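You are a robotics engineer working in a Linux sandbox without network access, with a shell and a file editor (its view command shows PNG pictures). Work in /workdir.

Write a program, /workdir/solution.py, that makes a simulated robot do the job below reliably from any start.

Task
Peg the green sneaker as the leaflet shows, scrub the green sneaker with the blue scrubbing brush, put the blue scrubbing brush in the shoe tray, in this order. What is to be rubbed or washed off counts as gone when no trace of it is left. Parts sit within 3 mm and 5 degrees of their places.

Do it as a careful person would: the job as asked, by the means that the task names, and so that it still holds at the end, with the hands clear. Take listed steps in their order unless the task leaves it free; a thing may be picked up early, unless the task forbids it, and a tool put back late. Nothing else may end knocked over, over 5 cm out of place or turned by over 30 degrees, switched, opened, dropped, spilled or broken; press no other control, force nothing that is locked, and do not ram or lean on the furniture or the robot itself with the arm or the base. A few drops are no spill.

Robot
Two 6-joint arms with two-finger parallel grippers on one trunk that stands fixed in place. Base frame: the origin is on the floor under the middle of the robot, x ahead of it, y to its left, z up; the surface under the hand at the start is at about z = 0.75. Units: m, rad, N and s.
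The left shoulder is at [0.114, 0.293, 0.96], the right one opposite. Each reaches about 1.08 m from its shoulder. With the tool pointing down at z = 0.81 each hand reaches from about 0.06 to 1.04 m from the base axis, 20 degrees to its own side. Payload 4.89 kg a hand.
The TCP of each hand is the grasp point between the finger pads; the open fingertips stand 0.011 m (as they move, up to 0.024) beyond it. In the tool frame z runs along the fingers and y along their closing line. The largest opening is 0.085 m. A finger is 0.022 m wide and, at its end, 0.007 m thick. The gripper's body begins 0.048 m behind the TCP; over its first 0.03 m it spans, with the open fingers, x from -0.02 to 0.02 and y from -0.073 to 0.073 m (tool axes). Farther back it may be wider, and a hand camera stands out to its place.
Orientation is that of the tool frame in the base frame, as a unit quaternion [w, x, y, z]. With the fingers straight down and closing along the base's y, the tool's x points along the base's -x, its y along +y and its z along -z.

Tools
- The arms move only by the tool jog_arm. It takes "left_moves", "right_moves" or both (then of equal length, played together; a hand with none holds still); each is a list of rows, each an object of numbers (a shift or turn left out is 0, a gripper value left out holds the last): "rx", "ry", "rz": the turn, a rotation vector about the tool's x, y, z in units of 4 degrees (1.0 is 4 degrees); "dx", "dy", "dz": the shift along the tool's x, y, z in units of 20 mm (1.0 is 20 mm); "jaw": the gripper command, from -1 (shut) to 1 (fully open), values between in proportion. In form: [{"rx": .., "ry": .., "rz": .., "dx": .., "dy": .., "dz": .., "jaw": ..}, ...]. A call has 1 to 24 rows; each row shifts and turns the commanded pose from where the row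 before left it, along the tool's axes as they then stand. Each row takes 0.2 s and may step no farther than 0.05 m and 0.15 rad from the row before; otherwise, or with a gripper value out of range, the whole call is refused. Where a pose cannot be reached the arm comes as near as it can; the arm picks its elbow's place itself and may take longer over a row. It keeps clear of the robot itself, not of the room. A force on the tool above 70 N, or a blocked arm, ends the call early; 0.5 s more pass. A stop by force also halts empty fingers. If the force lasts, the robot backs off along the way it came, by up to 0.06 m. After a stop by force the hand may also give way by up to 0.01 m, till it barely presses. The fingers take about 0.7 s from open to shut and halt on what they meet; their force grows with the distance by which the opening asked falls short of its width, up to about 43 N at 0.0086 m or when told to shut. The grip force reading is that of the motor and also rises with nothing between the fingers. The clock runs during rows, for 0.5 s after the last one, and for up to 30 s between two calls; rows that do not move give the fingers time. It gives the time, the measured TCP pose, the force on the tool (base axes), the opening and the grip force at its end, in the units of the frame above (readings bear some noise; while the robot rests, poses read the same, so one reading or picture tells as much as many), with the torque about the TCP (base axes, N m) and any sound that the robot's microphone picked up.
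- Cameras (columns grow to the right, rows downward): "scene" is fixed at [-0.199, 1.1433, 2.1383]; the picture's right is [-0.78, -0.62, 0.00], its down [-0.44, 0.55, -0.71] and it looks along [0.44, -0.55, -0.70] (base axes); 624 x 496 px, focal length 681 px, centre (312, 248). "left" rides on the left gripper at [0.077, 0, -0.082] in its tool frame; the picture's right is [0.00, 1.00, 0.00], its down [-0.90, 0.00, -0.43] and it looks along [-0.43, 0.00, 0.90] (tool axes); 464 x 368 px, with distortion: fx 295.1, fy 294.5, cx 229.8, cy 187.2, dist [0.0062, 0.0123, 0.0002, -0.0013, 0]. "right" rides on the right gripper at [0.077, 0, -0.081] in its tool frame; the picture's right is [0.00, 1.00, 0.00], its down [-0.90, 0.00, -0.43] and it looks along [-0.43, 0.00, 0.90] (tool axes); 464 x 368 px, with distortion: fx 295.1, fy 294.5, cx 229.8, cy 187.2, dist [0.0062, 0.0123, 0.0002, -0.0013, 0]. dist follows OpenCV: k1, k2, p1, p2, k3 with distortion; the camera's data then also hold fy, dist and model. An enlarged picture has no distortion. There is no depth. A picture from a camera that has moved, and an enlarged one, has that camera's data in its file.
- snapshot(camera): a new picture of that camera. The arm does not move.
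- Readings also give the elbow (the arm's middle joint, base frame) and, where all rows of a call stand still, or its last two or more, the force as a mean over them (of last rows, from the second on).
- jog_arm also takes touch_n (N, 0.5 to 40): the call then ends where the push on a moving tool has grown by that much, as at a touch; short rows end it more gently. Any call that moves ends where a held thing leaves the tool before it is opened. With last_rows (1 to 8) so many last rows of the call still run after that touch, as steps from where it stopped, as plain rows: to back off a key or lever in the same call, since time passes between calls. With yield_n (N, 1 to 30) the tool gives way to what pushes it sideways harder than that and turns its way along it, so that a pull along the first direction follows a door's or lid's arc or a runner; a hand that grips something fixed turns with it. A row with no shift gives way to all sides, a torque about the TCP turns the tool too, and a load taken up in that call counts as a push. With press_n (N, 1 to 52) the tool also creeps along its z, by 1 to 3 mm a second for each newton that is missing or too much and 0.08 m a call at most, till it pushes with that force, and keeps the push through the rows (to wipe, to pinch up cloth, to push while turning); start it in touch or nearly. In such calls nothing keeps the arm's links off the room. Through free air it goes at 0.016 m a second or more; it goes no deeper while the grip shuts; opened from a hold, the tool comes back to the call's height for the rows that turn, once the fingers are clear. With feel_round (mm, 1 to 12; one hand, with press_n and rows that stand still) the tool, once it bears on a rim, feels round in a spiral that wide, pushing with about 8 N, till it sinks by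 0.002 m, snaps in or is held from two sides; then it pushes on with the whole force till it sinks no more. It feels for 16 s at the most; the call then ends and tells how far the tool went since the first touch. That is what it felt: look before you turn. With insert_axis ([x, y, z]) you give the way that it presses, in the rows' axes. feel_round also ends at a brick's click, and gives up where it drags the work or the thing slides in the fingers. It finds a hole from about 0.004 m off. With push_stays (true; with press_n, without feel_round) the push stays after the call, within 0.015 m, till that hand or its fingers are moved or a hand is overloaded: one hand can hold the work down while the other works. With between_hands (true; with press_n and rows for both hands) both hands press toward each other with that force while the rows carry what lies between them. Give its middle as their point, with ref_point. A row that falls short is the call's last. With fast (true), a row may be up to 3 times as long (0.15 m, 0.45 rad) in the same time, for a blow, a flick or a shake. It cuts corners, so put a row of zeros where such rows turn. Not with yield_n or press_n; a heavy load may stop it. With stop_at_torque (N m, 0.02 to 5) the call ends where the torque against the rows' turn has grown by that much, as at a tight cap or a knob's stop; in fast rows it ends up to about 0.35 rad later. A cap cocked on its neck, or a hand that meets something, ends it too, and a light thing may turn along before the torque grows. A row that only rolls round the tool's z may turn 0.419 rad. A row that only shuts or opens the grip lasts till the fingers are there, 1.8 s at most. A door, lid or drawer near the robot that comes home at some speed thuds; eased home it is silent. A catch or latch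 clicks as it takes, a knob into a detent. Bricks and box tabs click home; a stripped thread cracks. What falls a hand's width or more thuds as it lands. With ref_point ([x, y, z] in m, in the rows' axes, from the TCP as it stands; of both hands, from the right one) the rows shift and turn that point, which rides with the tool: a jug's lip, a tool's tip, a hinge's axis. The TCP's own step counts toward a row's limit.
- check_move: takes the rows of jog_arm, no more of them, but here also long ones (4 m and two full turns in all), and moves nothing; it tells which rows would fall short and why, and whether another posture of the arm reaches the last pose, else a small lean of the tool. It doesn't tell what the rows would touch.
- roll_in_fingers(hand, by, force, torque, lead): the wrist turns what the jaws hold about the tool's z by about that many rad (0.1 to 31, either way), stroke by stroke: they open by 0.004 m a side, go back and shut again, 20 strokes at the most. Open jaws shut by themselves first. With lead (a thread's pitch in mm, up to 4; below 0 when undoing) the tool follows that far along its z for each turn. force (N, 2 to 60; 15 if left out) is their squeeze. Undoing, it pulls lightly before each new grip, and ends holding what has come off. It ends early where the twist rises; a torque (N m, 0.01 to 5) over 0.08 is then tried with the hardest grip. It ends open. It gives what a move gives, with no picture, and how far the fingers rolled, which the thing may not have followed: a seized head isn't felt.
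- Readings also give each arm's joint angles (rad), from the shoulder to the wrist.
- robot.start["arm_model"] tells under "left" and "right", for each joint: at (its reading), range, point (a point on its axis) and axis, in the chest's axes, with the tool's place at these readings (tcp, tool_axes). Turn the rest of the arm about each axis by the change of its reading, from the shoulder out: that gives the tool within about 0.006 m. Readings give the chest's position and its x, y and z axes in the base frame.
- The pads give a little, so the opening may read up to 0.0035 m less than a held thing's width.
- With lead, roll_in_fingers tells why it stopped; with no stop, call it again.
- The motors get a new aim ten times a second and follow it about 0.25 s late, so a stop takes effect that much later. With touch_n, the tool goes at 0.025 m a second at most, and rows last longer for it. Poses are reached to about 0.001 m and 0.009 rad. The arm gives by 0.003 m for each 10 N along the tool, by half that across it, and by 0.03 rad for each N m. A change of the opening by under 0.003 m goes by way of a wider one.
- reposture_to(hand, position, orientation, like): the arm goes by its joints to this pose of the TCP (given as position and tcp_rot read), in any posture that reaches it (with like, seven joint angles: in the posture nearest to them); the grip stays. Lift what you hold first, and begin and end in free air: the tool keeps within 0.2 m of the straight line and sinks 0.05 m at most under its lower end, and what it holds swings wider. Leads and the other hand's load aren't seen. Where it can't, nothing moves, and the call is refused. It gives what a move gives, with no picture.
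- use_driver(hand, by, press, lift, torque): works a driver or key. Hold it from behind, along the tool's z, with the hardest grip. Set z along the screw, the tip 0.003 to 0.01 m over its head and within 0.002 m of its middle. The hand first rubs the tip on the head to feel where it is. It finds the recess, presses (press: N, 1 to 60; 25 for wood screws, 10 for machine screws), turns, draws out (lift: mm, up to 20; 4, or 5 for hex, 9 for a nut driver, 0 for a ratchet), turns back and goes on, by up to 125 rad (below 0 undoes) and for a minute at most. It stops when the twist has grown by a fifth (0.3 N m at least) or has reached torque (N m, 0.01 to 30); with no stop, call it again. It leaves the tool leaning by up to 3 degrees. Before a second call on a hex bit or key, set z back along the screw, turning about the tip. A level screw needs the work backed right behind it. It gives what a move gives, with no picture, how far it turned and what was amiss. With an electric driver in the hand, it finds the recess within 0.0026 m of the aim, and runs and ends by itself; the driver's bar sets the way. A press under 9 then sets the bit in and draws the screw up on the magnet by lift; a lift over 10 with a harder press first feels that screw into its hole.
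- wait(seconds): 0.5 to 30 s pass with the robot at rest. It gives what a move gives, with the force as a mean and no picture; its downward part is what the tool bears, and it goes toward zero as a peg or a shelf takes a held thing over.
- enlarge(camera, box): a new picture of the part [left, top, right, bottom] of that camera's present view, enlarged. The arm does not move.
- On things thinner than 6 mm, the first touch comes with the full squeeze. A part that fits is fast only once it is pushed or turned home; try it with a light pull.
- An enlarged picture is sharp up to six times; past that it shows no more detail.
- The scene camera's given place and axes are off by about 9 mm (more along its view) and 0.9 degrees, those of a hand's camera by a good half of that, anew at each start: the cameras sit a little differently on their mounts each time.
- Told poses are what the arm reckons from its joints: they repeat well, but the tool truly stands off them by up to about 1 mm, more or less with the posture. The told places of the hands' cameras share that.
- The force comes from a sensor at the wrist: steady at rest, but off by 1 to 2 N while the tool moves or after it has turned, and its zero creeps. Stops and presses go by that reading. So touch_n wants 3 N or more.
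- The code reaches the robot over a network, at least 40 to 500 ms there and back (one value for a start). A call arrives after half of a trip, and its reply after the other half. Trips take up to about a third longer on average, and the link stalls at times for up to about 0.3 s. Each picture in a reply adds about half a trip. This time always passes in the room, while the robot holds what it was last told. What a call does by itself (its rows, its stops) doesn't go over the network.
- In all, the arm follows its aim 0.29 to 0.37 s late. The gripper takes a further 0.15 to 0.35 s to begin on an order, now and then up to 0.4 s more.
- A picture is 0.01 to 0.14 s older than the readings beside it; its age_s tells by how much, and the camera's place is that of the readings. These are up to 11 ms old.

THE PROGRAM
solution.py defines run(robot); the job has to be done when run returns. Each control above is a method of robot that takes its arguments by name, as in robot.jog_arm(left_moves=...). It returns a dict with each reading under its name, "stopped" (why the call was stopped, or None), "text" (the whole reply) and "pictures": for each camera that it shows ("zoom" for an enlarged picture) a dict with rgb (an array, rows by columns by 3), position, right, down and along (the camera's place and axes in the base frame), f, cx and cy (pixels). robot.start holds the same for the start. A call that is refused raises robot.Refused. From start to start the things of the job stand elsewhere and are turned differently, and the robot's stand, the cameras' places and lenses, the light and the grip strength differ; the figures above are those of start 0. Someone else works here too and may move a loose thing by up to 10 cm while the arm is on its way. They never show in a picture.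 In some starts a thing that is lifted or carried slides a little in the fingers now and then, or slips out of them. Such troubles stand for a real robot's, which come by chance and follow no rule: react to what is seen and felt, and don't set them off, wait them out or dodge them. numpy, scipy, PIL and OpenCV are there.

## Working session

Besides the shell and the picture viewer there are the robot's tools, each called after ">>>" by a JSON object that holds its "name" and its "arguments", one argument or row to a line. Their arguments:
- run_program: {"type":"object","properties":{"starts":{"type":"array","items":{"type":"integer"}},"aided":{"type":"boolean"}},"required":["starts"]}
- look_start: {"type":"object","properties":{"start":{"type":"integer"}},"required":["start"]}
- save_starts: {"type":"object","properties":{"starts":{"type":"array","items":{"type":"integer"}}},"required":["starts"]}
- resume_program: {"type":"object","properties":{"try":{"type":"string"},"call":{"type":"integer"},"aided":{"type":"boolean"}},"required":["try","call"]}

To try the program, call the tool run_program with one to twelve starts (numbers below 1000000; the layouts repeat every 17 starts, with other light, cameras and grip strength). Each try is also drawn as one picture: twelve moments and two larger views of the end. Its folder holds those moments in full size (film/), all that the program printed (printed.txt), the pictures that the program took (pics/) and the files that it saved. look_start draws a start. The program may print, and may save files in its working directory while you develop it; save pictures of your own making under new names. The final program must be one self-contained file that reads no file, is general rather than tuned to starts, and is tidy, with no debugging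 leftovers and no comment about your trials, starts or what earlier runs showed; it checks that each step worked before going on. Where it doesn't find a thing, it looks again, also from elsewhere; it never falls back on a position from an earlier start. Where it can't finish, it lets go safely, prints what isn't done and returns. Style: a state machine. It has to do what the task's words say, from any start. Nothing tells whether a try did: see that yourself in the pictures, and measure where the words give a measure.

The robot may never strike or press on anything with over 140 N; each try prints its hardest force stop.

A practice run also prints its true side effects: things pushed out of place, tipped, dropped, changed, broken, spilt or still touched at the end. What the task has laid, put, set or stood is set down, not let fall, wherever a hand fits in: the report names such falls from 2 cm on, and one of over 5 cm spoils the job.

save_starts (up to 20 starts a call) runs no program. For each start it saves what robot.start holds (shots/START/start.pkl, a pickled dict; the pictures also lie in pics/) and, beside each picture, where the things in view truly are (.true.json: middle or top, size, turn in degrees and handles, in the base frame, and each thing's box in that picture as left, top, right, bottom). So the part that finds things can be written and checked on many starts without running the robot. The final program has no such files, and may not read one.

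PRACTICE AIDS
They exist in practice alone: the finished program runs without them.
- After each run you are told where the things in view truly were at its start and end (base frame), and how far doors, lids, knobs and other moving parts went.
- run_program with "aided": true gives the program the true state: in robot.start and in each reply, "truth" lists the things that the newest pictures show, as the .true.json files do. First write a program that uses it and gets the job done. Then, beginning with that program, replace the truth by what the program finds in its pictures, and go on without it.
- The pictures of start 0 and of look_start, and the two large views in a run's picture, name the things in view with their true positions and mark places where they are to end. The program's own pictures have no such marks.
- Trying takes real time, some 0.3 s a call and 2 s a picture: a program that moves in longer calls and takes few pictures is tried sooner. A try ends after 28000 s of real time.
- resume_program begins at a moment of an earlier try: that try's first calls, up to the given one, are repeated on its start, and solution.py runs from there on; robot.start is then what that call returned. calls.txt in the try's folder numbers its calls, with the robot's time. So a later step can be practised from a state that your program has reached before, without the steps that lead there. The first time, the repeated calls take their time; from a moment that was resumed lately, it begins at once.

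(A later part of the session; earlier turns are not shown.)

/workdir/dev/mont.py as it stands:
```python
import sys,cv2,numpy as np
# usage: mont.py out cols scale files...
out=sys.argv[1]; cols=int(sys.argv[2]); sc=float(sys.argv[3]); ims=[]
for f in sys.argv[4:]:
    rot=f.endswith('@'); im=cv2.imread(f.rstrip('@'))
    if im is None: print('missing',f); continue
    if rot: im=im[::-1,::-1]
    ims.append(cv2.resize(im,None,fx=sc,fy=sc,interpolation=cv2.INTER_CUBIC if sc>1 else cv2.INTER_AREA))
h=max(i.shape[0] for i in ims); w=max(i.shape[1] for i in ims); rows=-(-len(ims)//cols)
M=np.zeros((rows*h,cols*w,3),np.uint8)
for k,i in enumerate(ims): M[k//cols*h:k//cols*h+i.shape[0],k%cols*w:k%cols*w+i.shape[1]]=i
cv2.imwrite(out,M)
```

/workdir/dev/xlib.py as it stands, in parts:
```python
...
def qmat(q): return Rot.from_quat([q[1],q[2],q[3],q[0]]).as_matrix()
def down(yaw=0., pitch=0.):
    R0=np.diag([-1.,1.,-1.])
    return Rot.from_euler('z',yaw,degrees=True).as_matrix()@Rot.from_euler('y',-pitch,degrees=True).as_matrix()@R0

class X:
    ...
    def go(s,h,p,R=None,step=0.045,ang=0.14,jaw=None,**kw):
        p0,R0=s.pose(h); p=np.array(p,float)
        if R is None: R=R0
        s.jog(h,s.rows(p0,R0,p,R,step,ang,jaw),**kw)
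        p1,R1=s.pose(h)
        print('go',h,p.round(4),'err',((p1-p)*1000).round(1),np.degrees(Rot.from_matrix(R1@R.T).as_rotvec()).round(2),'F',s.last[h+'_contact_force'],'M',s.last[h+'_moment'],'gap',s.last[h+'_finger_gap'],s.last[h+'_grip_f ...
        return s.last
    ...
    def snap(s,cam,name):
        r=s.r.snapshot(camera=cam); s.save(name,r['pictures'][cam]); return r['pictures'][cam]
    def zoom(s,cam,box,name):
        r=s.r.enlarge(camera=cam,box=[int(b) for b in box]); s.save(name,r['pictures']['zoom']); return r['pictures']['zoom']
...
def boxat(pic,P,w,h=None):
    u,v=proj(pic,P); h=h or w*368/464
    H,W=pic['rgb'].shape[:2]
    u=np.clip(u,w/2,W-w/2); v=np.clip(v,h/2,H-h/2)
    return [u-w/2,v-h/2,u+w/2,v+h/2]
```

View /workdir/pics/a.png

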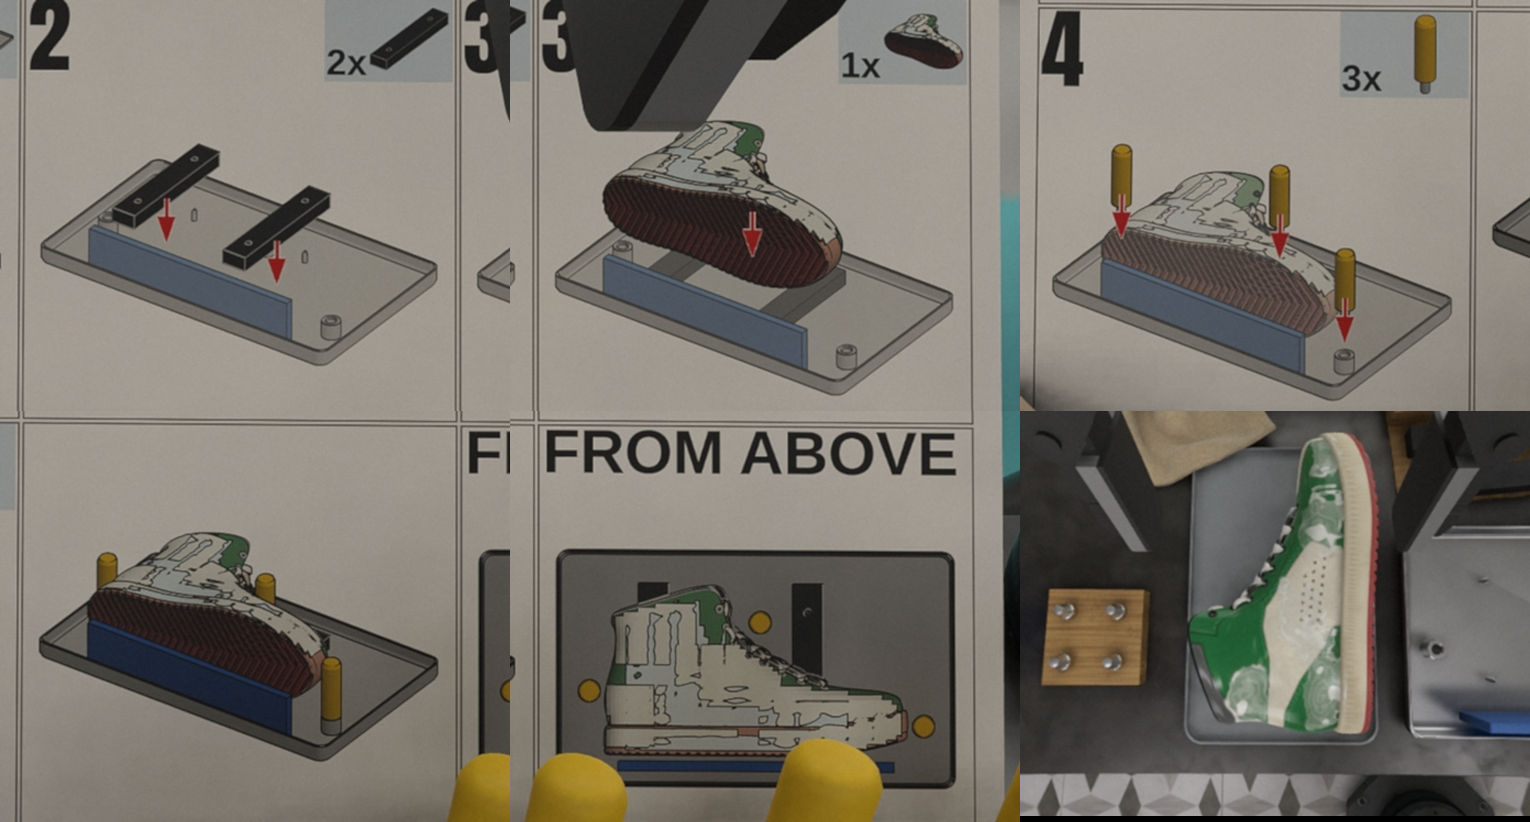

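View /workdir/pics/b.png

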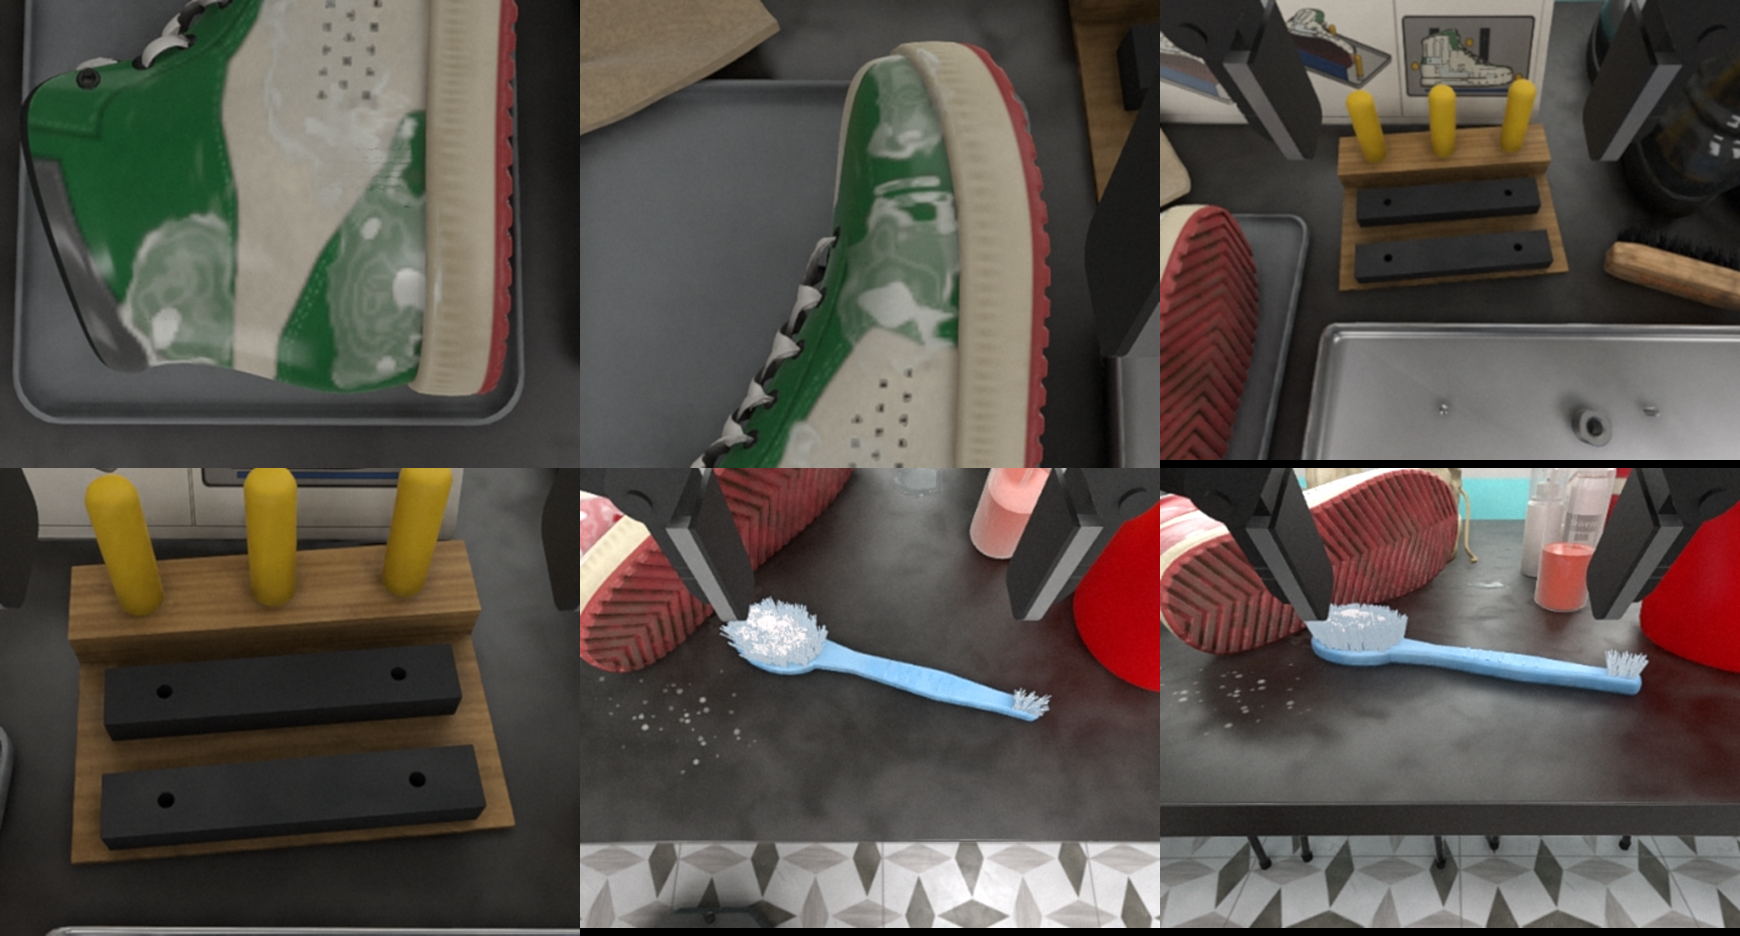

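View /workdir/runs/004_start0/film.png

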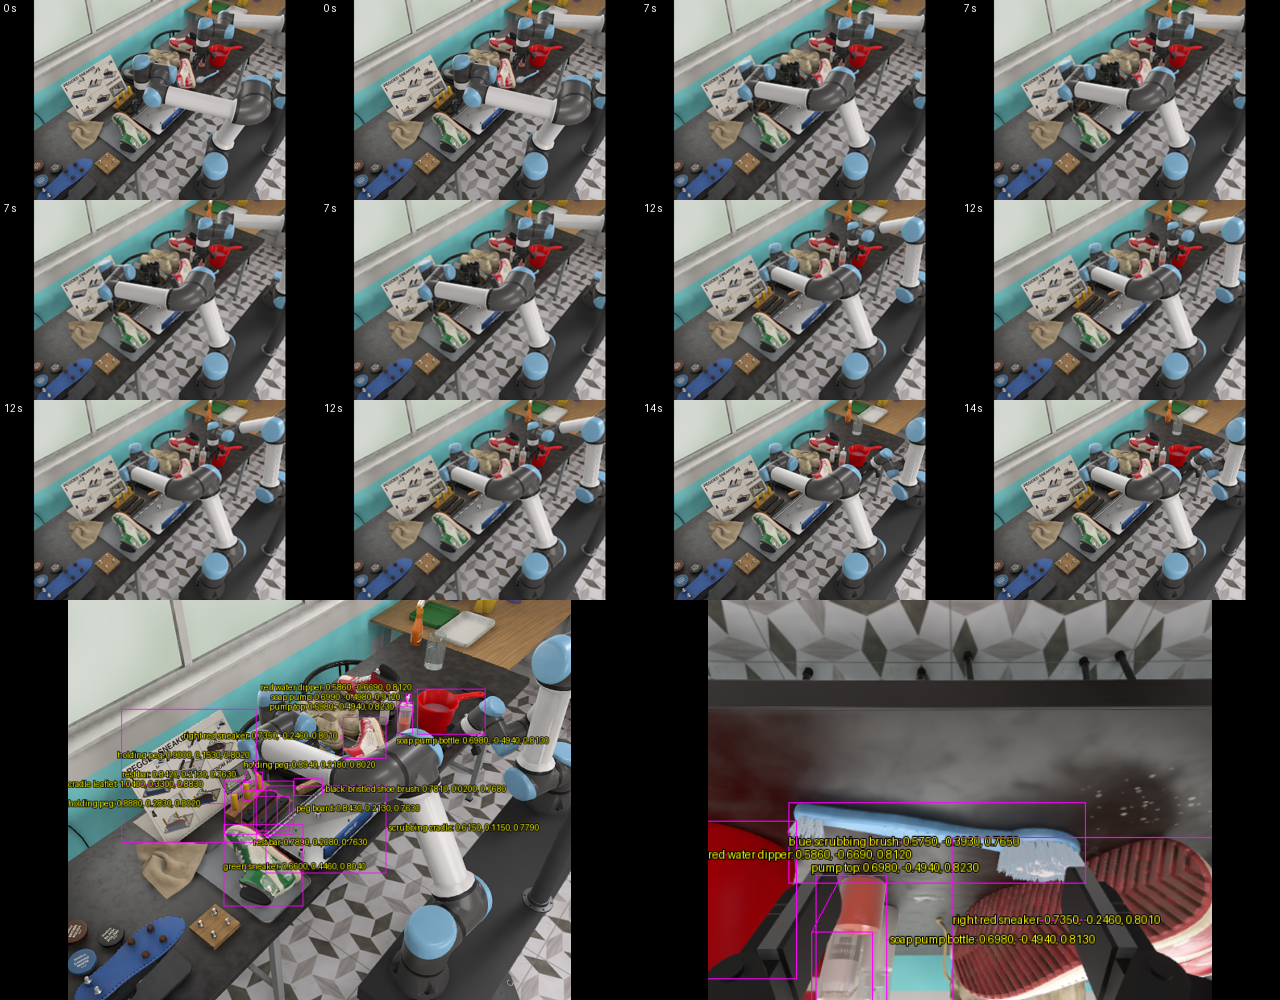

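```bash
cd /workdir; python3 -c "
import json,glob,pickle
for s in range(14,17):
    T={}
    for c in ['scene','left','right']:
        for t in json.load(open(f'shots/{s}/pics/000_{c}.true.json'))['things']:
            if 'centre' not in t or 'size' not in t: print(t); continue
            T[(t['name'],tuple(t['centre']))]=t
    print('---',s)
    for k,t in sorted(T.items()):
        if 'stud' in k[0]: continue
        print('  ',t['name'],t['centre'],t['yaw'])
"
cat > dev/kin.py <<'EOF'
import numpy as np, pickle
from scipy.spatial.transform import Rotation as Rot
from xlib import down
class Arm:
    def __init__(s,start,h):
        m=start['arm_model'][h]; s.at=np.array(m['at']); s.rng=np.array(m['range']); s.pt=np.array(m['point'])+start['chest position']; s.ax=np.array(m['axis'])
        s.tcp=np.array(m['tcp'])+start['chest position']; s.R=np.array(m['tool_axes']).T; s.J=[0,1,3,4,5,6]
    def fk(s,q):
        R=np.eye(3); t=np.zeros(3); P=[];A=[]
        for j in s.J:
            P.append(R@s.pt[j]+t); A.append(R@s.ax[j])
            Rj=Rot.from_rotvec(s.ax[j]*(q[j]-s.at[j])).as_matrix()
            t=R@(s.pt[j]-Rj@s.pt[j])+t; R=R@Rj
        return R@s.tcp+t,R@s.R,np.array(P),np.array(A)
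    def ik(s,p,R,q=None,it=60):
        q=s.at.copy() if q is None else q.copy()
        for i in range(it):
            pp,RR,P,A=s.fk(q); e=np.r_[p-pp,0.3*Rot.from_matrix(R@RR.T).as_rotvec()]
            if np.linalg.norm(e)<1e-4: break
            J=np.r_[np.cross(A,pp-P).T,0.3*A.T]
            dq=J.T@np.linalg.solve(J@J.T+1e-4*np.eye(6),e); dq*=min(1,0.3/np.abs(dq).max())
            q[s.J]+=dq; q=np.clip(q,s.rng[:,0],s.rng[:,1])
        return q,np.linalg.norm(e)
if __name__=='__main__':
    st=pickle.load(open('/workdir/shots/0/start.pkl','rb'))
    np.set_printoptions(precision=2,suppress=True,linewidth=150)
    L=Arm(st,'left')
    for p in [(0.937,0.005,0.83),(0.937,0.005,0.90),(0.885,0.07,0.77),(0.885,0.07,0.85),(0.937,0.285,0.9),(0.61,-0.2,0.9),(0.63,-0.2,0.98),(0.71,-0.04,0.98)]:
        for pitch in (0,10,20,30):
            az=np.degrees(np.arctan2(p[1]-0.42,p[0]-0.06))
            q,e=L.ik(np.array(p),down(0,pitch)); q2,e2=L.ik(np.array(p),down(az,pitch)); print(p,pitch,q,round(e,4),'| radial',q2[3].round(2),round(e2,4))
EOF
cd dev; python3 kin.py
```

```text
{'name': 'beige rag', 'centre': [0.894, 0.492, 0.765], 'corners': [[1.029, 0.501, 0.759], [0.905, 0.568, 0.779], [0.793, 0.576, 0.755], [0.851, 0.361, 0.787]], 'top_z': 0.798, 'own_corners': [[0.9, 0.516, 0.753], [1.029, 0.501, 0.759], [0.851, 0.361, 0.787], [0.793, 0.576, 0.755]], 'lies_open': 0.57, 'box': [306, 136, 363, 166]}
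{'name': 'beige rag', 'centre': [0.894, 0.492, 0.765], 'corners': [[1.029, 0.501, 0.759], [0.905, 0.568, 0.779], [0.793, 0.576, 0.755], [0.851, 0.361, 0.787]], 'top_z': 0.798, 'own_corners': [[0.9, 0.516, 0.753], [1.029, 0.501, 0.759], [0.851, 0.361, 0.787], [0.793, 0.576, 0.755]], 'lies_open': 0.57, 'box': [197, 190, 328, 303]}
{'name': 'beige rag', 'centre': [0.894, 0.492, 0.765], 'corners': [[1.029, 0.501, 0.759], [0.905, 0.568, 0.779], [0.793, 0.576, 0.755], [0.851, 0.361, 0.787]], 'top_z': 0.798, 'own_corners': [[0.9, 0.516, 0.753], [1.029, 0.501, 0.759], [0.851, 0.361, 0.787], [0.793, 0.576, 0.755]], 'lies_open': 0.57, 'box': [431, 268, 467, 331]}
--- 14
   blue scrubbing brush [0.589, -0.503, 0.765] -111.0
   green sneaker [0.655, 0.354, 0.804] -2.0
   holding peg [0.859, 0.054, 0.802] -91.0
   holding peg [0.86, 0.119, 0.802] -91.0
   holding peg [0.86, 0.184, 0.802] -91.0
   rest bar [0.754, 0.12, 0.763] -1.0
   rest bar [0.808, 0.12, 0.763] -1.0
   rugby boot [0.62, 0.792, 0.859] -90.0
   scrubbing cradle [0.592, 0.016, 0.779] -90.0
   shoe tray [0.655, 0.354, 0.756] -92.0
--- 15
   blue scrubbing brush [0.569, -0.286, 0.765] 91.0
   green sneaker [0.71, 0.504, 0.804] 0.0
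   holding peg [0.933, 0.203, 0.802] -93.0
   holding peg [0.936, 0.268, 0.802] -93.0
   holding peg [0.939, 0.333, 0.802] -93.0
   rest bar [0.83, 0.272, 0.763] -3.0
   rest bar [0.884, 0.27, 0.763] -3.0
   scrubbing cradle [0.665, 0.165, 0.779] -90.0
   shoe tray [0.711, 0.503, 0.756] -90.0
--- 16
   black detail brush [0.795, -0.174, 0.76] -85.0
   black-bristled shoe brush [0.781, 0.019, 0.768] -108.0
   blue scrubbing brush [0.571, -0.398, 0.765] -109.0
   brass wire brush [0.772, -0.151, 0.76] -83.0
   green sneaker [0.653, 0.453, 0.804] -2.0
   holding peg [0.87, 0.154, 0.802] -91.0
   holding peg [0.871, 0.219, 0.802] -91.0
   holding peg [0.871, 0.284, 0.802] -91.0
   rest bar [0.765, 0.22, 0.763] -1.0
   rest bar [0.819, 0.219, 0.763] -1.0
   right red sneaker [0.735, -0.247, 0.801] -41.0
   scrubbing cradle [0.614, 0.117, 0.779] -90.0
   shoe tray [0.653, 0.452, 0.756] -92.0
(0.937, 0.005, 0.83) 0 [0.3  1.67 0.   0.03 1.06 1.57 0.3 ] 0.3616 | radial 0.03 0.3616
(0.937, 0.005, 0.83) 10 [0.32 1.46 0.   0.03 1.59 1.62 0.31] 0.1882 | radial 0.03 0.0971
(0.937, 0.005, 0.83) 20 [0.33 1.26 0.   0.48 2.07 1.68 0.31] 0.0001 | radial 0.56 0.0
(0.937, 0.005, 0.83) 30 [0.35 1.18 0.   0.72 2.4  1.74 0.3 ] 0.0 | radial 0.8 0.0
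(0.937, 0.005, 0.9) 0 [ 0.28  1.95  0.    0.03 -1.04  1.55  0.32] 0.9425 | radial 0.03 0.9426
(0.937, 0.005, 0.9) 10 [0.32 1.45 0.   0.03 1.42 1.62 0.31] 0.2301 | radial 0.03 0.2105
(0.937, 0.005, 0.9) 20 [0.33 1.22 0.   0.37 1.93 1.68 0.31] 0.0001 | radial 0.47 0.0
(0.937, 0.005, 0.9) 30 [0.35 1.11 0.   0.68 2.29 1.74 0.3 ] 0.0 | radial 0.76 0.0
(0.885, 0.07, 0.77) 0 [0.25 1.25 0.   0.54 1.78 1.57 0.25] 0.0 | radial 0.54 0.0
(0.885, 0.07, 0.77) 10 [0.26 1.14 0.   0.82 2.13 1.62 0.26] 0.0 | radial 0.84 0.0
(0.885, 0.07, 0.77) 20 [0.28 1.08 0.   1.01 2.43 1.66 0.26] 0.0 | radial 1.05 0.0
(0.885, 0.07, 0.77) 30 [0.29 1.07 0.   1.14 2.71 1.71 0.25] 0.0001 | radial 1.19 0.0001
(0.885, 0.07, 0.85) 0 [0.25 1.19 0.   0.44 1.64 1.57 0.25] 0.0 | radial 0.44 0.0
(0.885, 0.07, 0.85) 10 [0.26 1.05 0.   0.77 1.99 1.62 0.26] 0.0 | radial 0.8 0.0
(0.885, 0.07, 0.85) 20 [0.28 0.98 0.   0.98 2.3  1.66 0.26] 0.0 | radial 1.02 0.0001
(0.885, 0.07, 0.85) 30 [0.29 0.95 0.   1.14 2.6  1.71 0.25] 0.0 | radial 1.18 0.0
(0.937, 0.285, 0.9) 0 [0.   1.13 0.   0.43 1.57 1.57 0.  ] 0.0 | radial 0.43 0.0
(0.937, 0.285, 0.9) 10 [0.   0.98 0.   0.79 1.94 1.57 0.  ] 0.0001 | radial 0.8 0.0001
(0.937, 0.285, 0.9) 20 [0.   0.89 0.   1.02 2.27 1.57 0.  ] 0.0 | radial 1.03 0.0
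(0.937, 0.285, 0.9) 30 [0.   0.86 0.   1.19 2.57 1.57 0.  ] 0.0 | radial 1.2 0.0
(0.61, -0.2, 0.9) 0 [0.68 0.9  0.   0.87 1.78 1.57 0.68] 0.0001 | radial 0.87 0.0001
(0.61, -0.2, 0.9) 10 [0.72 0.84 0.   1.03 2.01 1.69 0.71] 0.0 | radial 1.1 0.0
(0.61, -0.2, 0.9) 20 [0.75 0.81 0.   1.16 2.23 1.81 0.72] 0.0 | radial 1.29 0.0
(0.61, -0.2, 0.9) 30 [0.79 0.8  0.   1.27 2.45 1.93 0.72] 0.0 | radial 1.43 0.0
(0.63, -0.2, 0.98) 0 [0.67 0.93 0.   0.63 1.55 1.57 0.67] 0.0 | radial 0.63 0.0
(0.63, -0.2, 0.98) 10 [0.7  0.83 0.   0.84 1.81 1.68 0.69] 0.0001 | radial 0.93 0.0
(0.63, -0.2, 0.98) 20 [0.73 0.77 0.   1.01 2.05 1.8  0.7 ] 0.0 | radial 1.14 0.0
(0.63, -0.2, 0.98) 30 [0.77 0.75 0.   1.14 2.28 1.93 0.7 ] 0.0 | radial 1.31 0.0
(0.71, -0.04, 0.98) 0 [0.45 0.77 0.   0.91 1.68 1.57 0.45] 0.0001 | radial 0.91 0.0001
(0.71, -0.04, 0.98) 10 [0.47 0.69 0.   1.11 1.95 1.65 0.47] 0.0 | radial 1.14 0.0
(0.71, -0.04, 0.98) 20 [0.5  0.63 0.   1.26 2.21 1.73 0.47] 0.0 | radial 1.33 0.0
(0.71, -0.04, 0.98) 30 [0.52 0.61 0.   1.4  2.47 1.82 0.46] 0.0 | radial 1.48 0.0
```

```bash
cd /workdir; cat >> dev/xlib.py <<'EOF'
CAMP=np.array([0.077,0,-0.082]); CAMA=np.array([-0.43,0,0.9028])
def look_pose(target,dist,yaw,tilt,roll=0.):
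    """tilt: camera axis off the vertical, forward positive"""
    R=down(yaw,tilt-25.5)
    if roll: R=Rot.from_rotvec(np.radians(roll)*np.array([np.cos(np.radians(yaw)),np.sin(np.radians(yaw)),0])).as_matrix()@R
    return np.array(target)-dist*R@CAMA-R@CAMP,R
EOF
cat > dev/e1.py <<'EOF'
def run(robot):
    x=X(robot)
    x.go('right',[0.45,-0.35,1.1])
    S=[0.66,0.44,0.83]
    k=0
    for yaw,tilt,roll in [(0,0,0),(0,15,0),(0,30,0),(0,50,0),(0,20,-25),(0,20,25),(-45,20,0),(-90,10,0),(-90,25,0),(-90,45,0),(-135,25,0),(-30,5,0),(45,20,0),(90,10,0),(90,25,0),(90,45,0),(135,25,0)]:
        p,R=look_pose(S,0.30,yaw,tilt,roll)
        x.go('left',p,R); x.r.wait(seconds=0.5); x.last=x.r.wait(seconds=0.5)
        x.snap('left','s%02d'%k); k+=1
    x.go('left',[0.6,0.3,1.05],down(45,0))
    C=[0.615,0.115,0.76]; k=0
    for yaw,tilt,roll in [(0,0,0),(0,25,0),(0,50,0),(-90,15,0),(-45,25,0),(45,20,0),(90,15,0)]:
        p,R=look_pose(C,0.28,yaw,tilt,roll)
        x.go('left',p,R); x.last=x.r.wait(seconds=0.5)
        pic=x.snap('left','c%02d'%k)
        if k in (0,2):
            x.zoom('left',boxat(pic,[0.665,0.10,0.765],100),'cz%d'%k)
        k+=1
EOF
cat dev/xlib.py dev/e1.py > solution.py
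```

```text
(no output)
```

>>> {"name": "run_program", "arguments": {
  "starts": [0]
}}

```text
start 0: the program ran to its end; ended at 103 s after 93 calls; force stops 0; side effects: none; picture: runs/005_start0/film.png
truly, at the start (base frame, m): scrubbing cradle middle [0.615, 0.115, 0.779], turned -90.0 degrees; rest bar middle [0.789, 0.208, 0.763], turned 5.0 degrees; rest bar middle [0.842, 0.213, 0.763], turned 5.0 degrees; holding peg middle [0.888, 0.283, 0.802], turned -85.0 degrees; holding peg middle [0.894, 0.218, 0.802], turned -85.0 degrees; holding peg middle [0.9, 0.153, 0.802], turned -85.0 degrees; green sneaker middle [0.66, 0.446, 0.804], turned 0.0 degrees; blue scrubbing brush middle [0.575, -0.393, 0.765], turned -106.0 degrees; new stud middle [0.578, 0.623, 0.776], turned -90.0 degrees; shoe tray middle [0.66, 0.445, 0.756], turned -90.0 degrees; new stud middle [0.632, 0.623, 0.776], turned -90.0 degrees; worn stud middle [0.593, 0.813, 0.91], turned -90.0 degrees; new stud middle [0.578, 0.677, 0.776], turned -90.0 degrees
truly, at the end (base frame, m): scrubbing cradle middle [0.615, 0.115, 0.779], turned -90.0 degrees; rest bar middle [0.789, 0.208, 0.763], turned 5.0 degrees; rest bar middle [0.842, 0.213, 0.763], turned 5.0 degrees; holding peg middle [0.888, 0.283, 0.802], turned -85.0 degrees; holding peg middle [0.894, 0.218, 0.802], turned -85.0 degrees; holding peg middle [0.9, 0.153, 0.802], turned -85.0 degrees; green sneaker middle [0.66, 0.446, 0.804], turned 0.0 degrees; blue scrubbing brush middle [0.575, -0.393, 0.765], turned -106.0 degrees; black-bristled shoe brush middle [0.781, 0.02, 0.768], turned -108.0 degrees; peg board middle [0.843, 0.213, 0.763], turned -85.0 degrees; soap pump middle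 [0.699, -0.498, 0.912], slid to -0.0 (shut 0.0, open 0.01); pump top middle [0.698, -0.494, 0.823], turned -90.0 degrees; left black boot middle [0.976, 0.003, 0.835], turned 1.0 degrees; shoe tray middle [0.66, 0.445, 0.756], turned -90.0 degrees; right red sneaker middle [0.735, -0.246, 0.801], turned -41.0 degrees; blue-bristled block brush middle [0.858, -0.167, 0.767], turned 170.0 degrees
truly, parts that move: soap pump slides from 0 (shut) to 10 (open) mm: -0 at the start, -0 to -0 on the way, -0 at the end
gap 0.0851 0.1 t 28.1 []
go left [0.66   0.4396 1.0259] err [ 0.1 -0.5  0. ] [ 0.11  0.33 -0.04] F [2.0, 1.3, -0.2] M [-0.11, 0.3, 0.04] gap 0.0851 0.0 t 32.5 []
go left [0.66   0.4904 1.0193] err [-0.3 -0.4  0. ] [ 0.07 -0.4  -0.16] F [1.8, 0.8, -0.2] M [-0.06, 0.29, -0.03] gap 0.0851 0.0 t 36.0 []
go left [0.66   0.5521 0.9907] err [ 0.  -1.  -0.7] [-0.2   0.21  0.29] F [1.6, 1.5, -0.3] M [-0.14, 0.26, -0.07] gap 0.0851 0.1 t 40.6 []
go left [0.6956 0.4756 1.0193] err [-0.4  0.3  0.3] [-0.01  0.12  0.18] F [2.5, 2.4, -0.8] M [-0.26, 0.4, -0.03] gap 0.0851 0.1 t 45.9 []
go left [0.6751 0.4313 1.0251] err [-0.3  0.8  0.3] [-0.22 -0.03 -0.47] F [1.4, 0.8, 0.1] M [-0.09, 0.21, 0.04] gap 0.0851 0.0 t 51.9 []
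go left [0.6362 0.4162 1.023 ] err [ 0.  -0.4  0.1] [ 0.11 -0.11  0.33] F [-0.2, -0.9, 0.1] M [0.09, -0.08, 0.0] gap 0.0851 0.0 t 57.0 []
go left [0.66   0.4404 1.0259] err [-0.4 -0.2  0. ] [ 0.31  0.22 -0.19] F [-2.1, -1.3, 0.5] M [0.14, -0.36, 0.09] gap 0.0851 0.1 t 61.3 []
go left [0.66   0.3896 1.0193] err [ 0.7 -0.3  0.1] [-0.31 -0.16  0.16] F [-2.0, -1.2, 0.1] M [0.11, -0.31, 0.02] gap 0.0851 0.1 t 64.8 []
go left [0.66   0.3279 0.9907] err [-0.1 -0.1 -0.3] [ 0.04 -0.21  0.29] F [-2.4, -1.5, -0.6] M [0.14, -0.37, -0.09] gap 0.0851 0.0 t 68.4 []
go left [0.6956 0.4044 1.0193] err [ 0.6 -0.6 -0.6] [-0.01  0.38 -0.14] F [-3.0, -2.3, 0.1] M [0.26, -0.5, 0.03] gap 0.0851 0.0 t 73.0 []
go left [0.6  0.3  1.05] err [0.3 0.5 0.3] [-0.15  0.06  0.13] F [-0.8, -0.6, -0.2] M [0.06, -0.15, 0.0] gap 0.0851 0.1 t 78.5 []
go left [0.6494 0.115  0.9328] err [-1.5 -0.4  0.3] [ 0.17 -0.09 -0.27] F [0.4, 0.5, 0.3] M [-0.06, 0.04, 0.0] gap 0.0851 0.1 t 80.6 []
go left [0.5731 0.115  0.9312] err [1.  0.6 0.1] [-0.12 -0.16 -0.11] F [0.6, 0.1, -0.8] M [0.0, 0.07, -0.01] gap 0.0851 0.1 t 83.5 []
go left [0.5047 0.115  0.8974] err [-0.7 -0.6  0.6] [ 0.02 -0.1  -0.11] F [0.0, -0.8, -0.9] M [0.11, -0.07, 0.08] gap 0.0851 0.1 t 86.3 []
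go left [0.615  0.1266 0.9358] err [-0.1  1.3 -0. ] [-0.12  0.01 -0.08] F [1.8, 1.4, -1.0] M [-0.12, 0.28, 0.01] gap 0.0851 0.1 t 90.8 []
go left [0.5854 0.1446 0.9312] err [ 0.  -1.1 -0.6] [ 0.14 -0.06  0.08] F [1.3, 0.7, -0.5] M [-0.07, 0.2, -0.01] gap 0.0851 0.0 t 94.0 []
go left [0.596  0.096  0.9342] err [0.4 0.5 0.5] [0.02 0.1  0.32] F [-0.9, 0.1, -0.4] M [-0.02, -0.17, 0.03] gap 0.0851 0.1 t 98.3 []
go left [0.615  0.1034 0.9358] err [ 0.1 -0.  -0.4] [ 0.03 -0.07  0.17] F [-2.2, -1.4, -0.1] M [0.12, -0.35, 0.08] gap 0.0851 0.1 t 101.5 []
```

```bash
cd /workdir/runs/005_start0; python3 ../../dev/mont.py ../../pics/a.png 4 0.95 s0[0-9].png s1[0-6].png c02.png cz0.png cz2.png
```

```text
(no output)
```

View /workdir/pics/a.png

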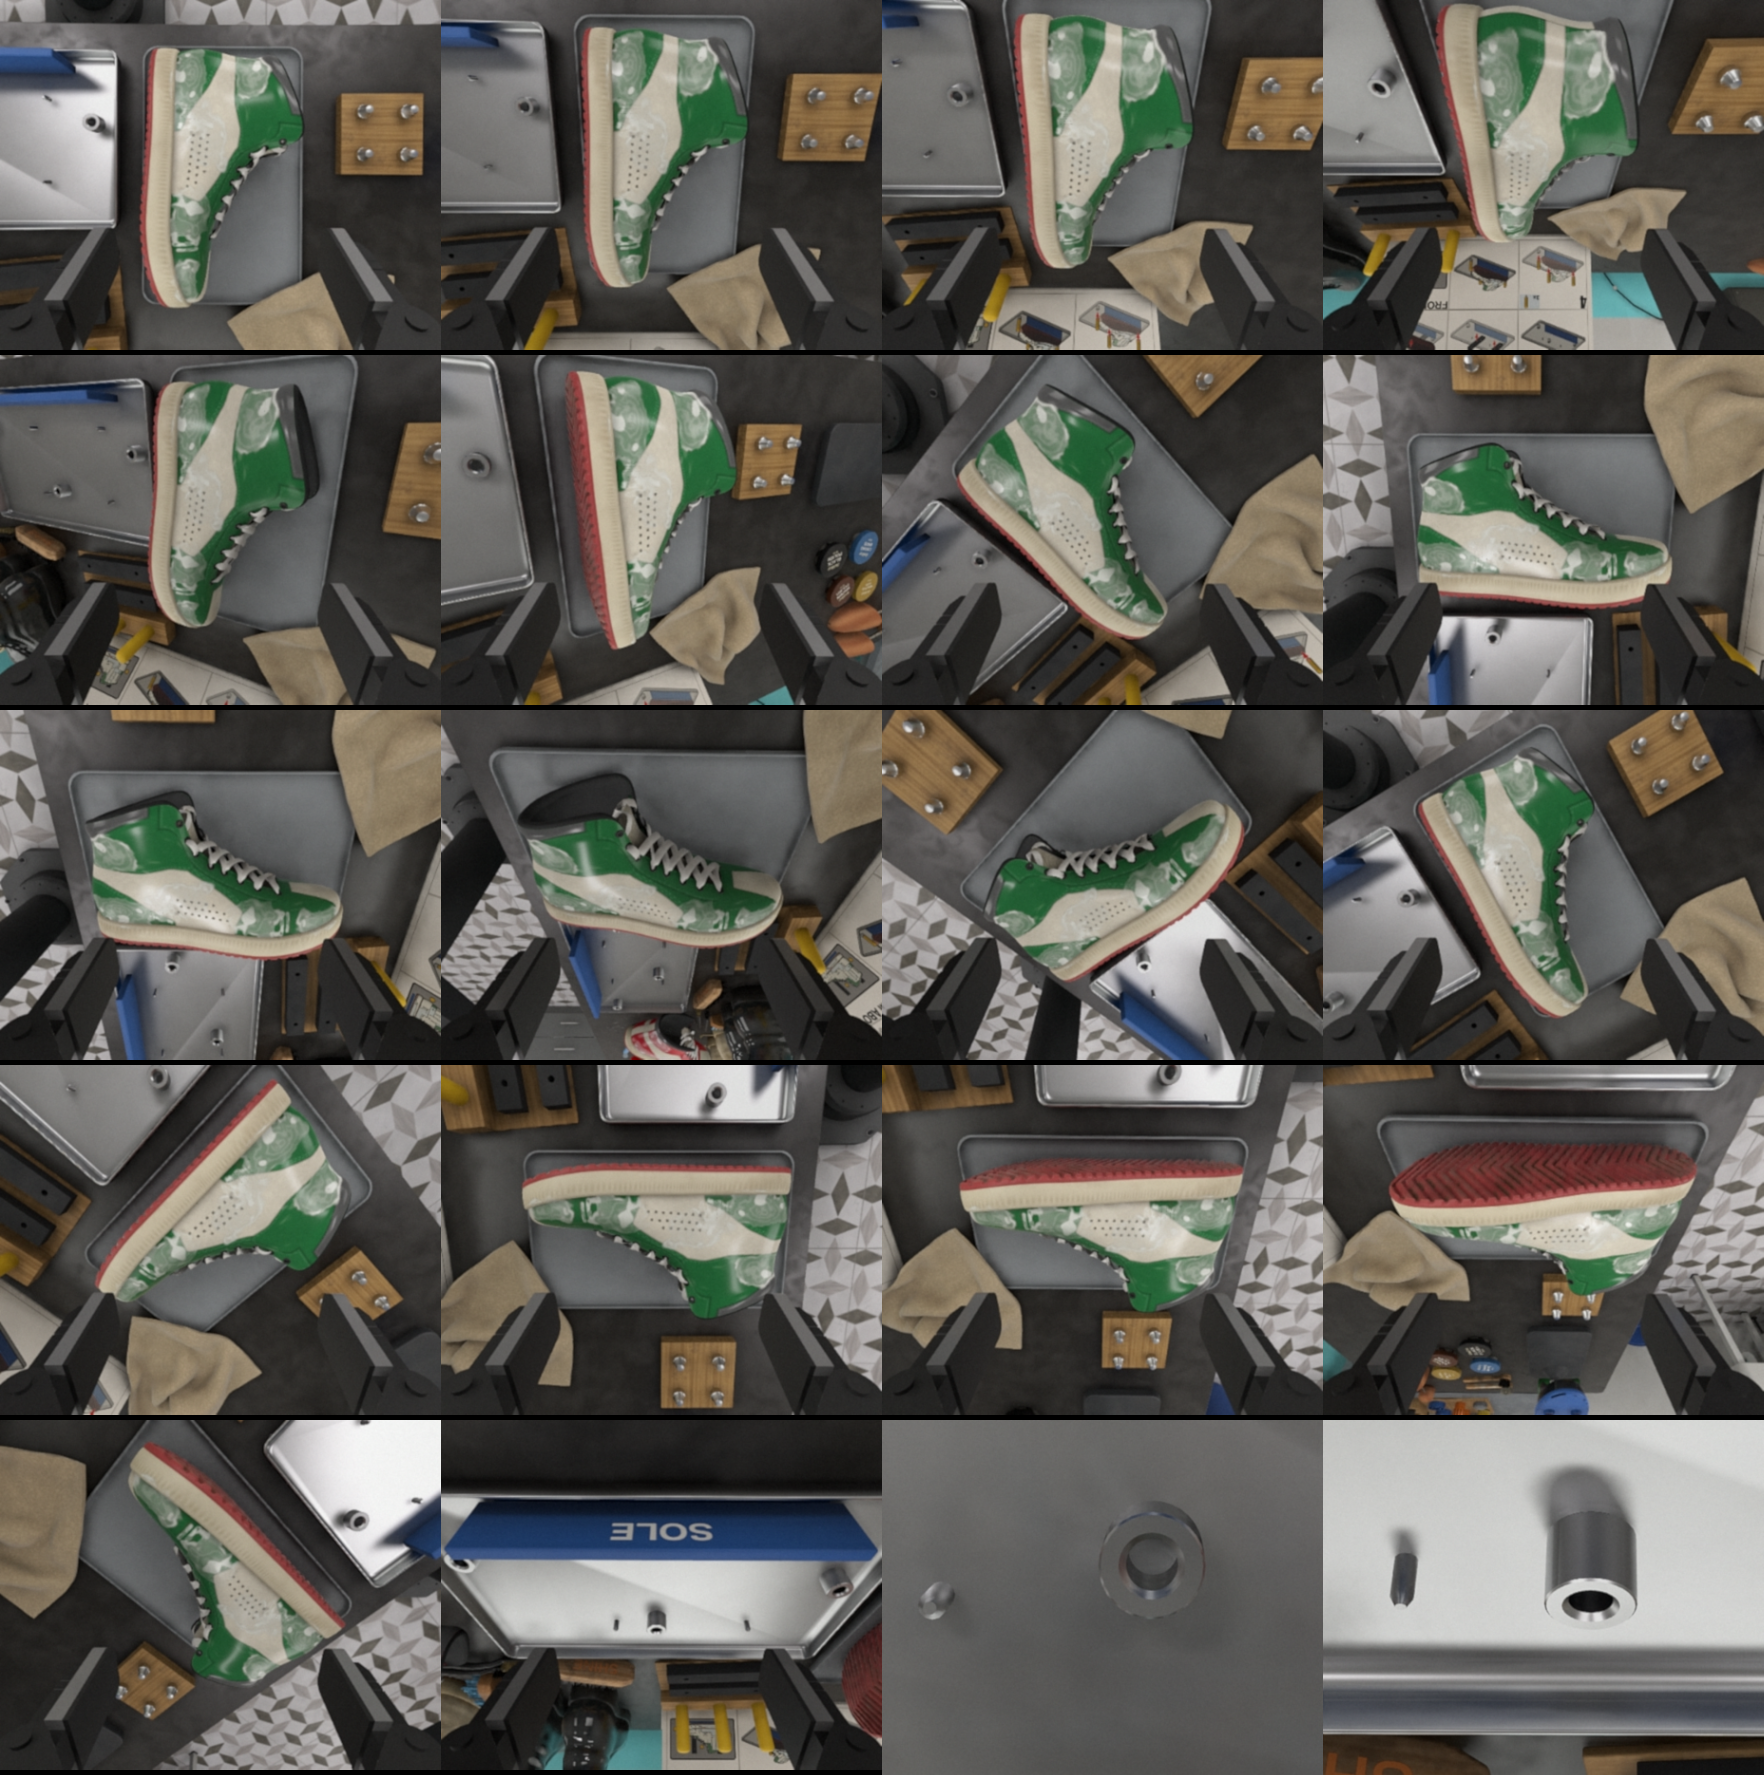

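```bash
cd /workdir; cat > dev/ba.py <<'EOF'
import numpy as np, cv2, pickle, sys, glob, itertools, time
from scipy.spatial.transform import Rotation as Rot
from scipy.optimize import least_squares
from xlib import qmat
np.set_printoptions(precision=4,suppress=True,linewidth=160)
def load(f): return pickle.load(open(f,'rb'))
def Kof(p): return np.array([[p['f'],0,p['cx']],[0,p.get('fy',p['f']),p['cy']],[0,0,1]])
def Rof(p):
    u,s,vt=np.linalg.svd(np.array([p['right'],p['down'],p['along']]).T); return u@vt
def feats(p):
    g=cv2.cvtColor(p['rgb'],cv2.COLOR_RGB2GRAY)
    g=cv2.createCLAHE(2.0,(4,4)).apply(g)
    m=np.full(g.shape,255,np.uint8); m[235:,:135]=0; m[235:,330:]=0
    k,d=cv2.SIFT_create(contrastThreshold=0.015,enable_precise_upscale=True).detectAndCompute(g,m)
    uv=np.array([a.pt for a in k]); d=np.sqrt(d/d.sum(1,keepdims=True))
    n=cv2.undistortPoints((uv+OFF).reshape(-1,1,2),Kof(p),np.array(p['dist'])).reshape(-1,2)
    return np.c_[n,np.ones(len(n))],d
OFF=0.0
def pairs(P):
    F=[feats(p) for p in P]; out=[]
    for i,j in itertools.combinations(range(len(P)),2):
        if np.linalg.norm(P[i]['position']-P[j]['position'])<0.02: continue
        S=F[i][1]@F[j][1].T; b=S.argmax(1); s=np.sort(S,1)[:,-2:]; D=np.sqrt(np.maximum(2-2*s,0))
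        ok=(D[:,1]<0.8*D[:,0])&(S.argmax(0)[b]==np.arange(len(b)))
        for a in np.where(ok)[0]: out.append(np.r_[i,j,F[i][0][a],F[j][0][b[a]]])
    return np.array(out)
def resid(x,M,C,R):
    dR=Rot.from_rotvec(x[3:6]).as_matrix(); C2=C+R@x[:3]; R2=R@dR
    i=M[:,0].astype(int); j=M[:,1].astype(int)
    a=M[:,2:5].copy(); b=M[:,5:8].copy()
    if len(x)>6:
        for v in (a,b): v[:,:2]=v[:,:2]*(1+x[6])+(x[7:9] if len(x)>7 else 0)
    a=np.einsum('nij,nj->ni',R2[i],a); b=np.einsum('nij,nj->ni',R2[j],b)
    a/=np.linalg.norm(a,axis=1)[:,None]; b/=np.linalg.norm(b,axis=1)[:,None]
    t=C2[j]-C2[i]; n=np.cross(a,b)
    e=(t*n).sum(1)/np.sqrt((np.cross(t,a)**2).sum(1)+(np.cross(t,b)**2).sum(1))
    nn=(n*n).sum(1)+1e-12; s=(np.cross(t,b)*n).sum(1)/nn; u=(np.cross(t,a)*n).sum(1)/nn
    return e*295,s,u
def calib(P,n=6,M=None):
    if M is None: M=pairs(P)
    C=np.array([p['position'] for p in P]); R=np.array([Rof(p) for p in P]); x=np.zeros(n)
    for th,sc in ((15,3),(4,1),(1.5,0.4)):
        e,s,u=resid(x,M,C,R); ok=(abs(e)<th)&(s>0.15)&(u>0.15)&(s<0.6)
        x=least_squares(lambda x:np.r_[resid(x,M[ok],C,R)[0],x[:3]/0.02,x[3:]/0.03],x,loss='cauchy',f_scale=sc).x
    e=resid(x,M[ok],C,R)[0]
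    return x,ok.sum(),np.median(abs(e))
if __name__=='__main__':
    d='/workdir/runs/005_start0/'
    P=[load(f) for f in sorted(glob.glob(d+'s??.pkl'))]+[load(f) for f in sorted(glob.glob(d+'c??.pkl'))]
    for p in P[:3]:
        r=p['reading']; Rt=qmat(r['left_tcp_rot']); print(Rt.T@(p['position']-r['left_position']),Rot.from_matrix(Rt.T@Rof(p)).as_rotvec(),p['age_s'])
    t=time.time(); M=pairs(P); print(time.time()-t)
    for n in (6,7,9): print(calib(P,n,M))
    for sub in ([0,2,6,8,12,14],[1,3,7,9,13,15],[0,1,2,4,5,6,12],[1,7,13,3,11],range(17,24)):
        print(list(sub),calib([P[i] for i in sub]))
EOF
cd dev; python3 ba.py
```

```text
[ 0.0773 -0.0005 -0.0822] [-0.3479 -0.3476  1.5421] 0.042
[ 0.0774 -0.0001 -0.0821] [-0.3488 -0.3496  1.5429] 0.029
[ 0.0773 -0.0002 -0.0826] [-0.3496 -0.3486  1.5432] 0.019Traceback (most recent call last):
  File "/workdir/dev/ba.py", line 52, in <module>
    t=time.time(); M=pairs(P); print(time.time()-t)
                     ~~~~~^^^
  File "/workdir/dev/ba.py", line 20, in pairs
    F=[feats(p) for p in P]; out=[]
       ~~~~~^^^
  File "/workdir/dev/ba.py", line 16, in feats
    n=cv2.undistortPoints((uv+OFF).reshape(-1,1,2),Kof(p),np.array(p['dist'])).reshape(-1,2)
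                                                                   ~^^^^^^^^
KeyError: 'dist'
```

```bash
cd /workdir/dev; sed -i "s/'c??.pkl'/'c0?.pkl'/" ba.py; python3 ba.py
```

```text
[ 0.0773 -0.0005 -0.0822] [-0.3479 -0.3476  1.5421] 0.042
[ 0.0774 -0.0001 -0.0821] [-0.3488 -0.3496  1.5429] 0.029
[ 0.0773 -0.0002 -0.0826] [-0.3496 -0.3486  1.5432] 0.019
3.9348013401031494
(array([-0.0003,  0.0007, -0.0033, -0.0097,  0.0011, -0.0046]), np.int64(11728), np.float64(0.172353344190128))
(array([-0.0003,  0.0005, -0.0058, -0.01  ,  0.0011, -0.0045, -0.0085]), np.int64(11729), np.float64(0.17093299959297675))
(array([-0.0004,  0.0008, -0.0069, -0.012 ,  0.0003, -0.0047, -0.0114,  0.0014, -0.0031]), np.int64(11741), np.float64(0.17235880410758986))
[0, 2, 6, 8, 12, 14] (array([-0.0001,  0.0002, -0.0671, -0.0103,  0.0003, -0.0024]), np.int64(1385), np.float64(0.14264117570433998))
[1, 3, 7, 9, 13, 15] (array([-0.0003,  0.0013, -0.032 , -0.008 ,  0.0012, -0.0048]), np.int64(835), np.float64(0.17415772320592054))
[0, 1, 2, 4, 5, 6, 12] (array([-0.0003,  0.0008,  0.003 , -0.0089,  0.0015, -0.0042]), np.int64(2839), np.float64(0.14923116122615138))
[1, 7, 13, 3, 11] (array([-0.0004,  0.0009, -0.0545, -0.0092,  0.0014, -0.0065]), np.int64(1353), np.float64(0.15191805430850952))
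[17, 18, 19, 20, 21, 22, 23] (array([ 0.0008,  0.0019,  0.0002, -0.0056, -0.003 ,  0.005 ]), np.int64(144), np.float64(0.2584962365070316))
```

```bash
cd /workdir/dev; cat > geo.py <<'EOF'
from ba import *
class Cam:
    def __init__(s,p,x):
        R=Rof(p); s.C=p['position']+R@x[:3]; s.R=R@Rot.from_rotvec(x[3:6]).as_matrix(); s.K=Kof(p); s.d=np.array(p.get('dist',[0]*5),float); s.rgb=p['rgb']
    def proj(s,P):
        q=(np.asarray(P,float)-s.C)@s.R; x=q[...,0]/q[...,2]; y=q[...,1]/q[...,2]; r=x*x+y*y; k1,k2,p1,p2,_=s.d
        g=1+k1*r+k2*r*r
        return np.stack([(x*g+2*p1*x*y+p2*(r+2*x*x))*s.K[0,0]+s.K[0,2],(y*g+p1*(r+2*y*y)+2*p2*x*y)*s.K[1,1]+s.K[1,2]],-1)
    def ray(s,uv):
        n=cv2.undistortPoints(np.array(uv,float).reshape(-1,1,2),s.K,s.d).reshape(-1,2); return np.c_[n,np.ones(len(n))]@s.R.T
    def hit(s,uv,z):
        r=s.ray(uv); return s.C+r*((z-s.C[2])/r[:,2])[:,None]
    def samp(s,P,img=None):
        uv=s.proj(P).astype(np.float32); return cv2.remap(s.rgb if img is None else img,uv[...,0],uv[...,1],cv2.INTER_CUBIC)
def grid(x0,x1,y0,y1,z,res):
    # image: rows = -x, cols = -y
    X,Y=np.meshgrid(np.arange(x1,x0,-res),np.arange(y1,y0,-res),indexing='ij'); return np.stack([X,Y,X*0+z],-1)
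def tri(cams,uvs):
    A=np.zeros((3,3)); b=np.zeros(3)
    for c,uv in zip(cams,uvs):
        r=c.ray(uv)[0]; r/=np.linalg.norm(r); Q=np.eye(3)-np.outer(r,r); A+=Q; b+=Q@c.C
    return np.linalg.solve(A,b)
X0=np.array([-0.0003,0.0007,-0.0033,-0.0097,0.0011,-0.0046])
EOF
cat > t1.py <<'EOF'
from geo import *
d='/workdir/runs/005_start0/'
C=[Cam(load(d+'c%02d.pkl'%k),X0) for k in range(7)]
print([load(d+'c%02d.pkl'%k)['reading']['left_position'] for k in range(7)])
rows=[]
for name,(x,y),z in [('mid',(0.665,0.109),0.772),('heel',(0.595,0.283),0.772),('toe',(0.56,-0.05),0.772),('p1',(0.672,0.062),0.766),('p2',(0.672,0.218),0.766),('p3',(0.562,0.062),0.766),('p4',(0.562,0.218),0.766)]:
    r=[]
    for c in C:
        im=c.samp(grid(x-.025,x+.025,y-.025,y+.025,z,0.00025))[:200,:200].copy()
        for k in range(20,200,40): im[k,::4]=(255,0,0); im[::4,k]=(255,0,0)
        r.append(im)
    rows.append(np.hstack(r))
cv2.imwrite('../pics/a.png',np.vstack(rows)[...,::-1])
EOF
python3 t1.py
```

```text
[[0.6478, 0.1147, 0.9328], [0.574, 0.1156, 0.931], [0.5041, 0.1142, 0.8978], [0.6148, 0.1278, 0.9359], [0.5853, 0.1435, 0.9307], [0.5962, 0.0964, 0.9344], [0.6151, 0.1032, 0.9355]]
```

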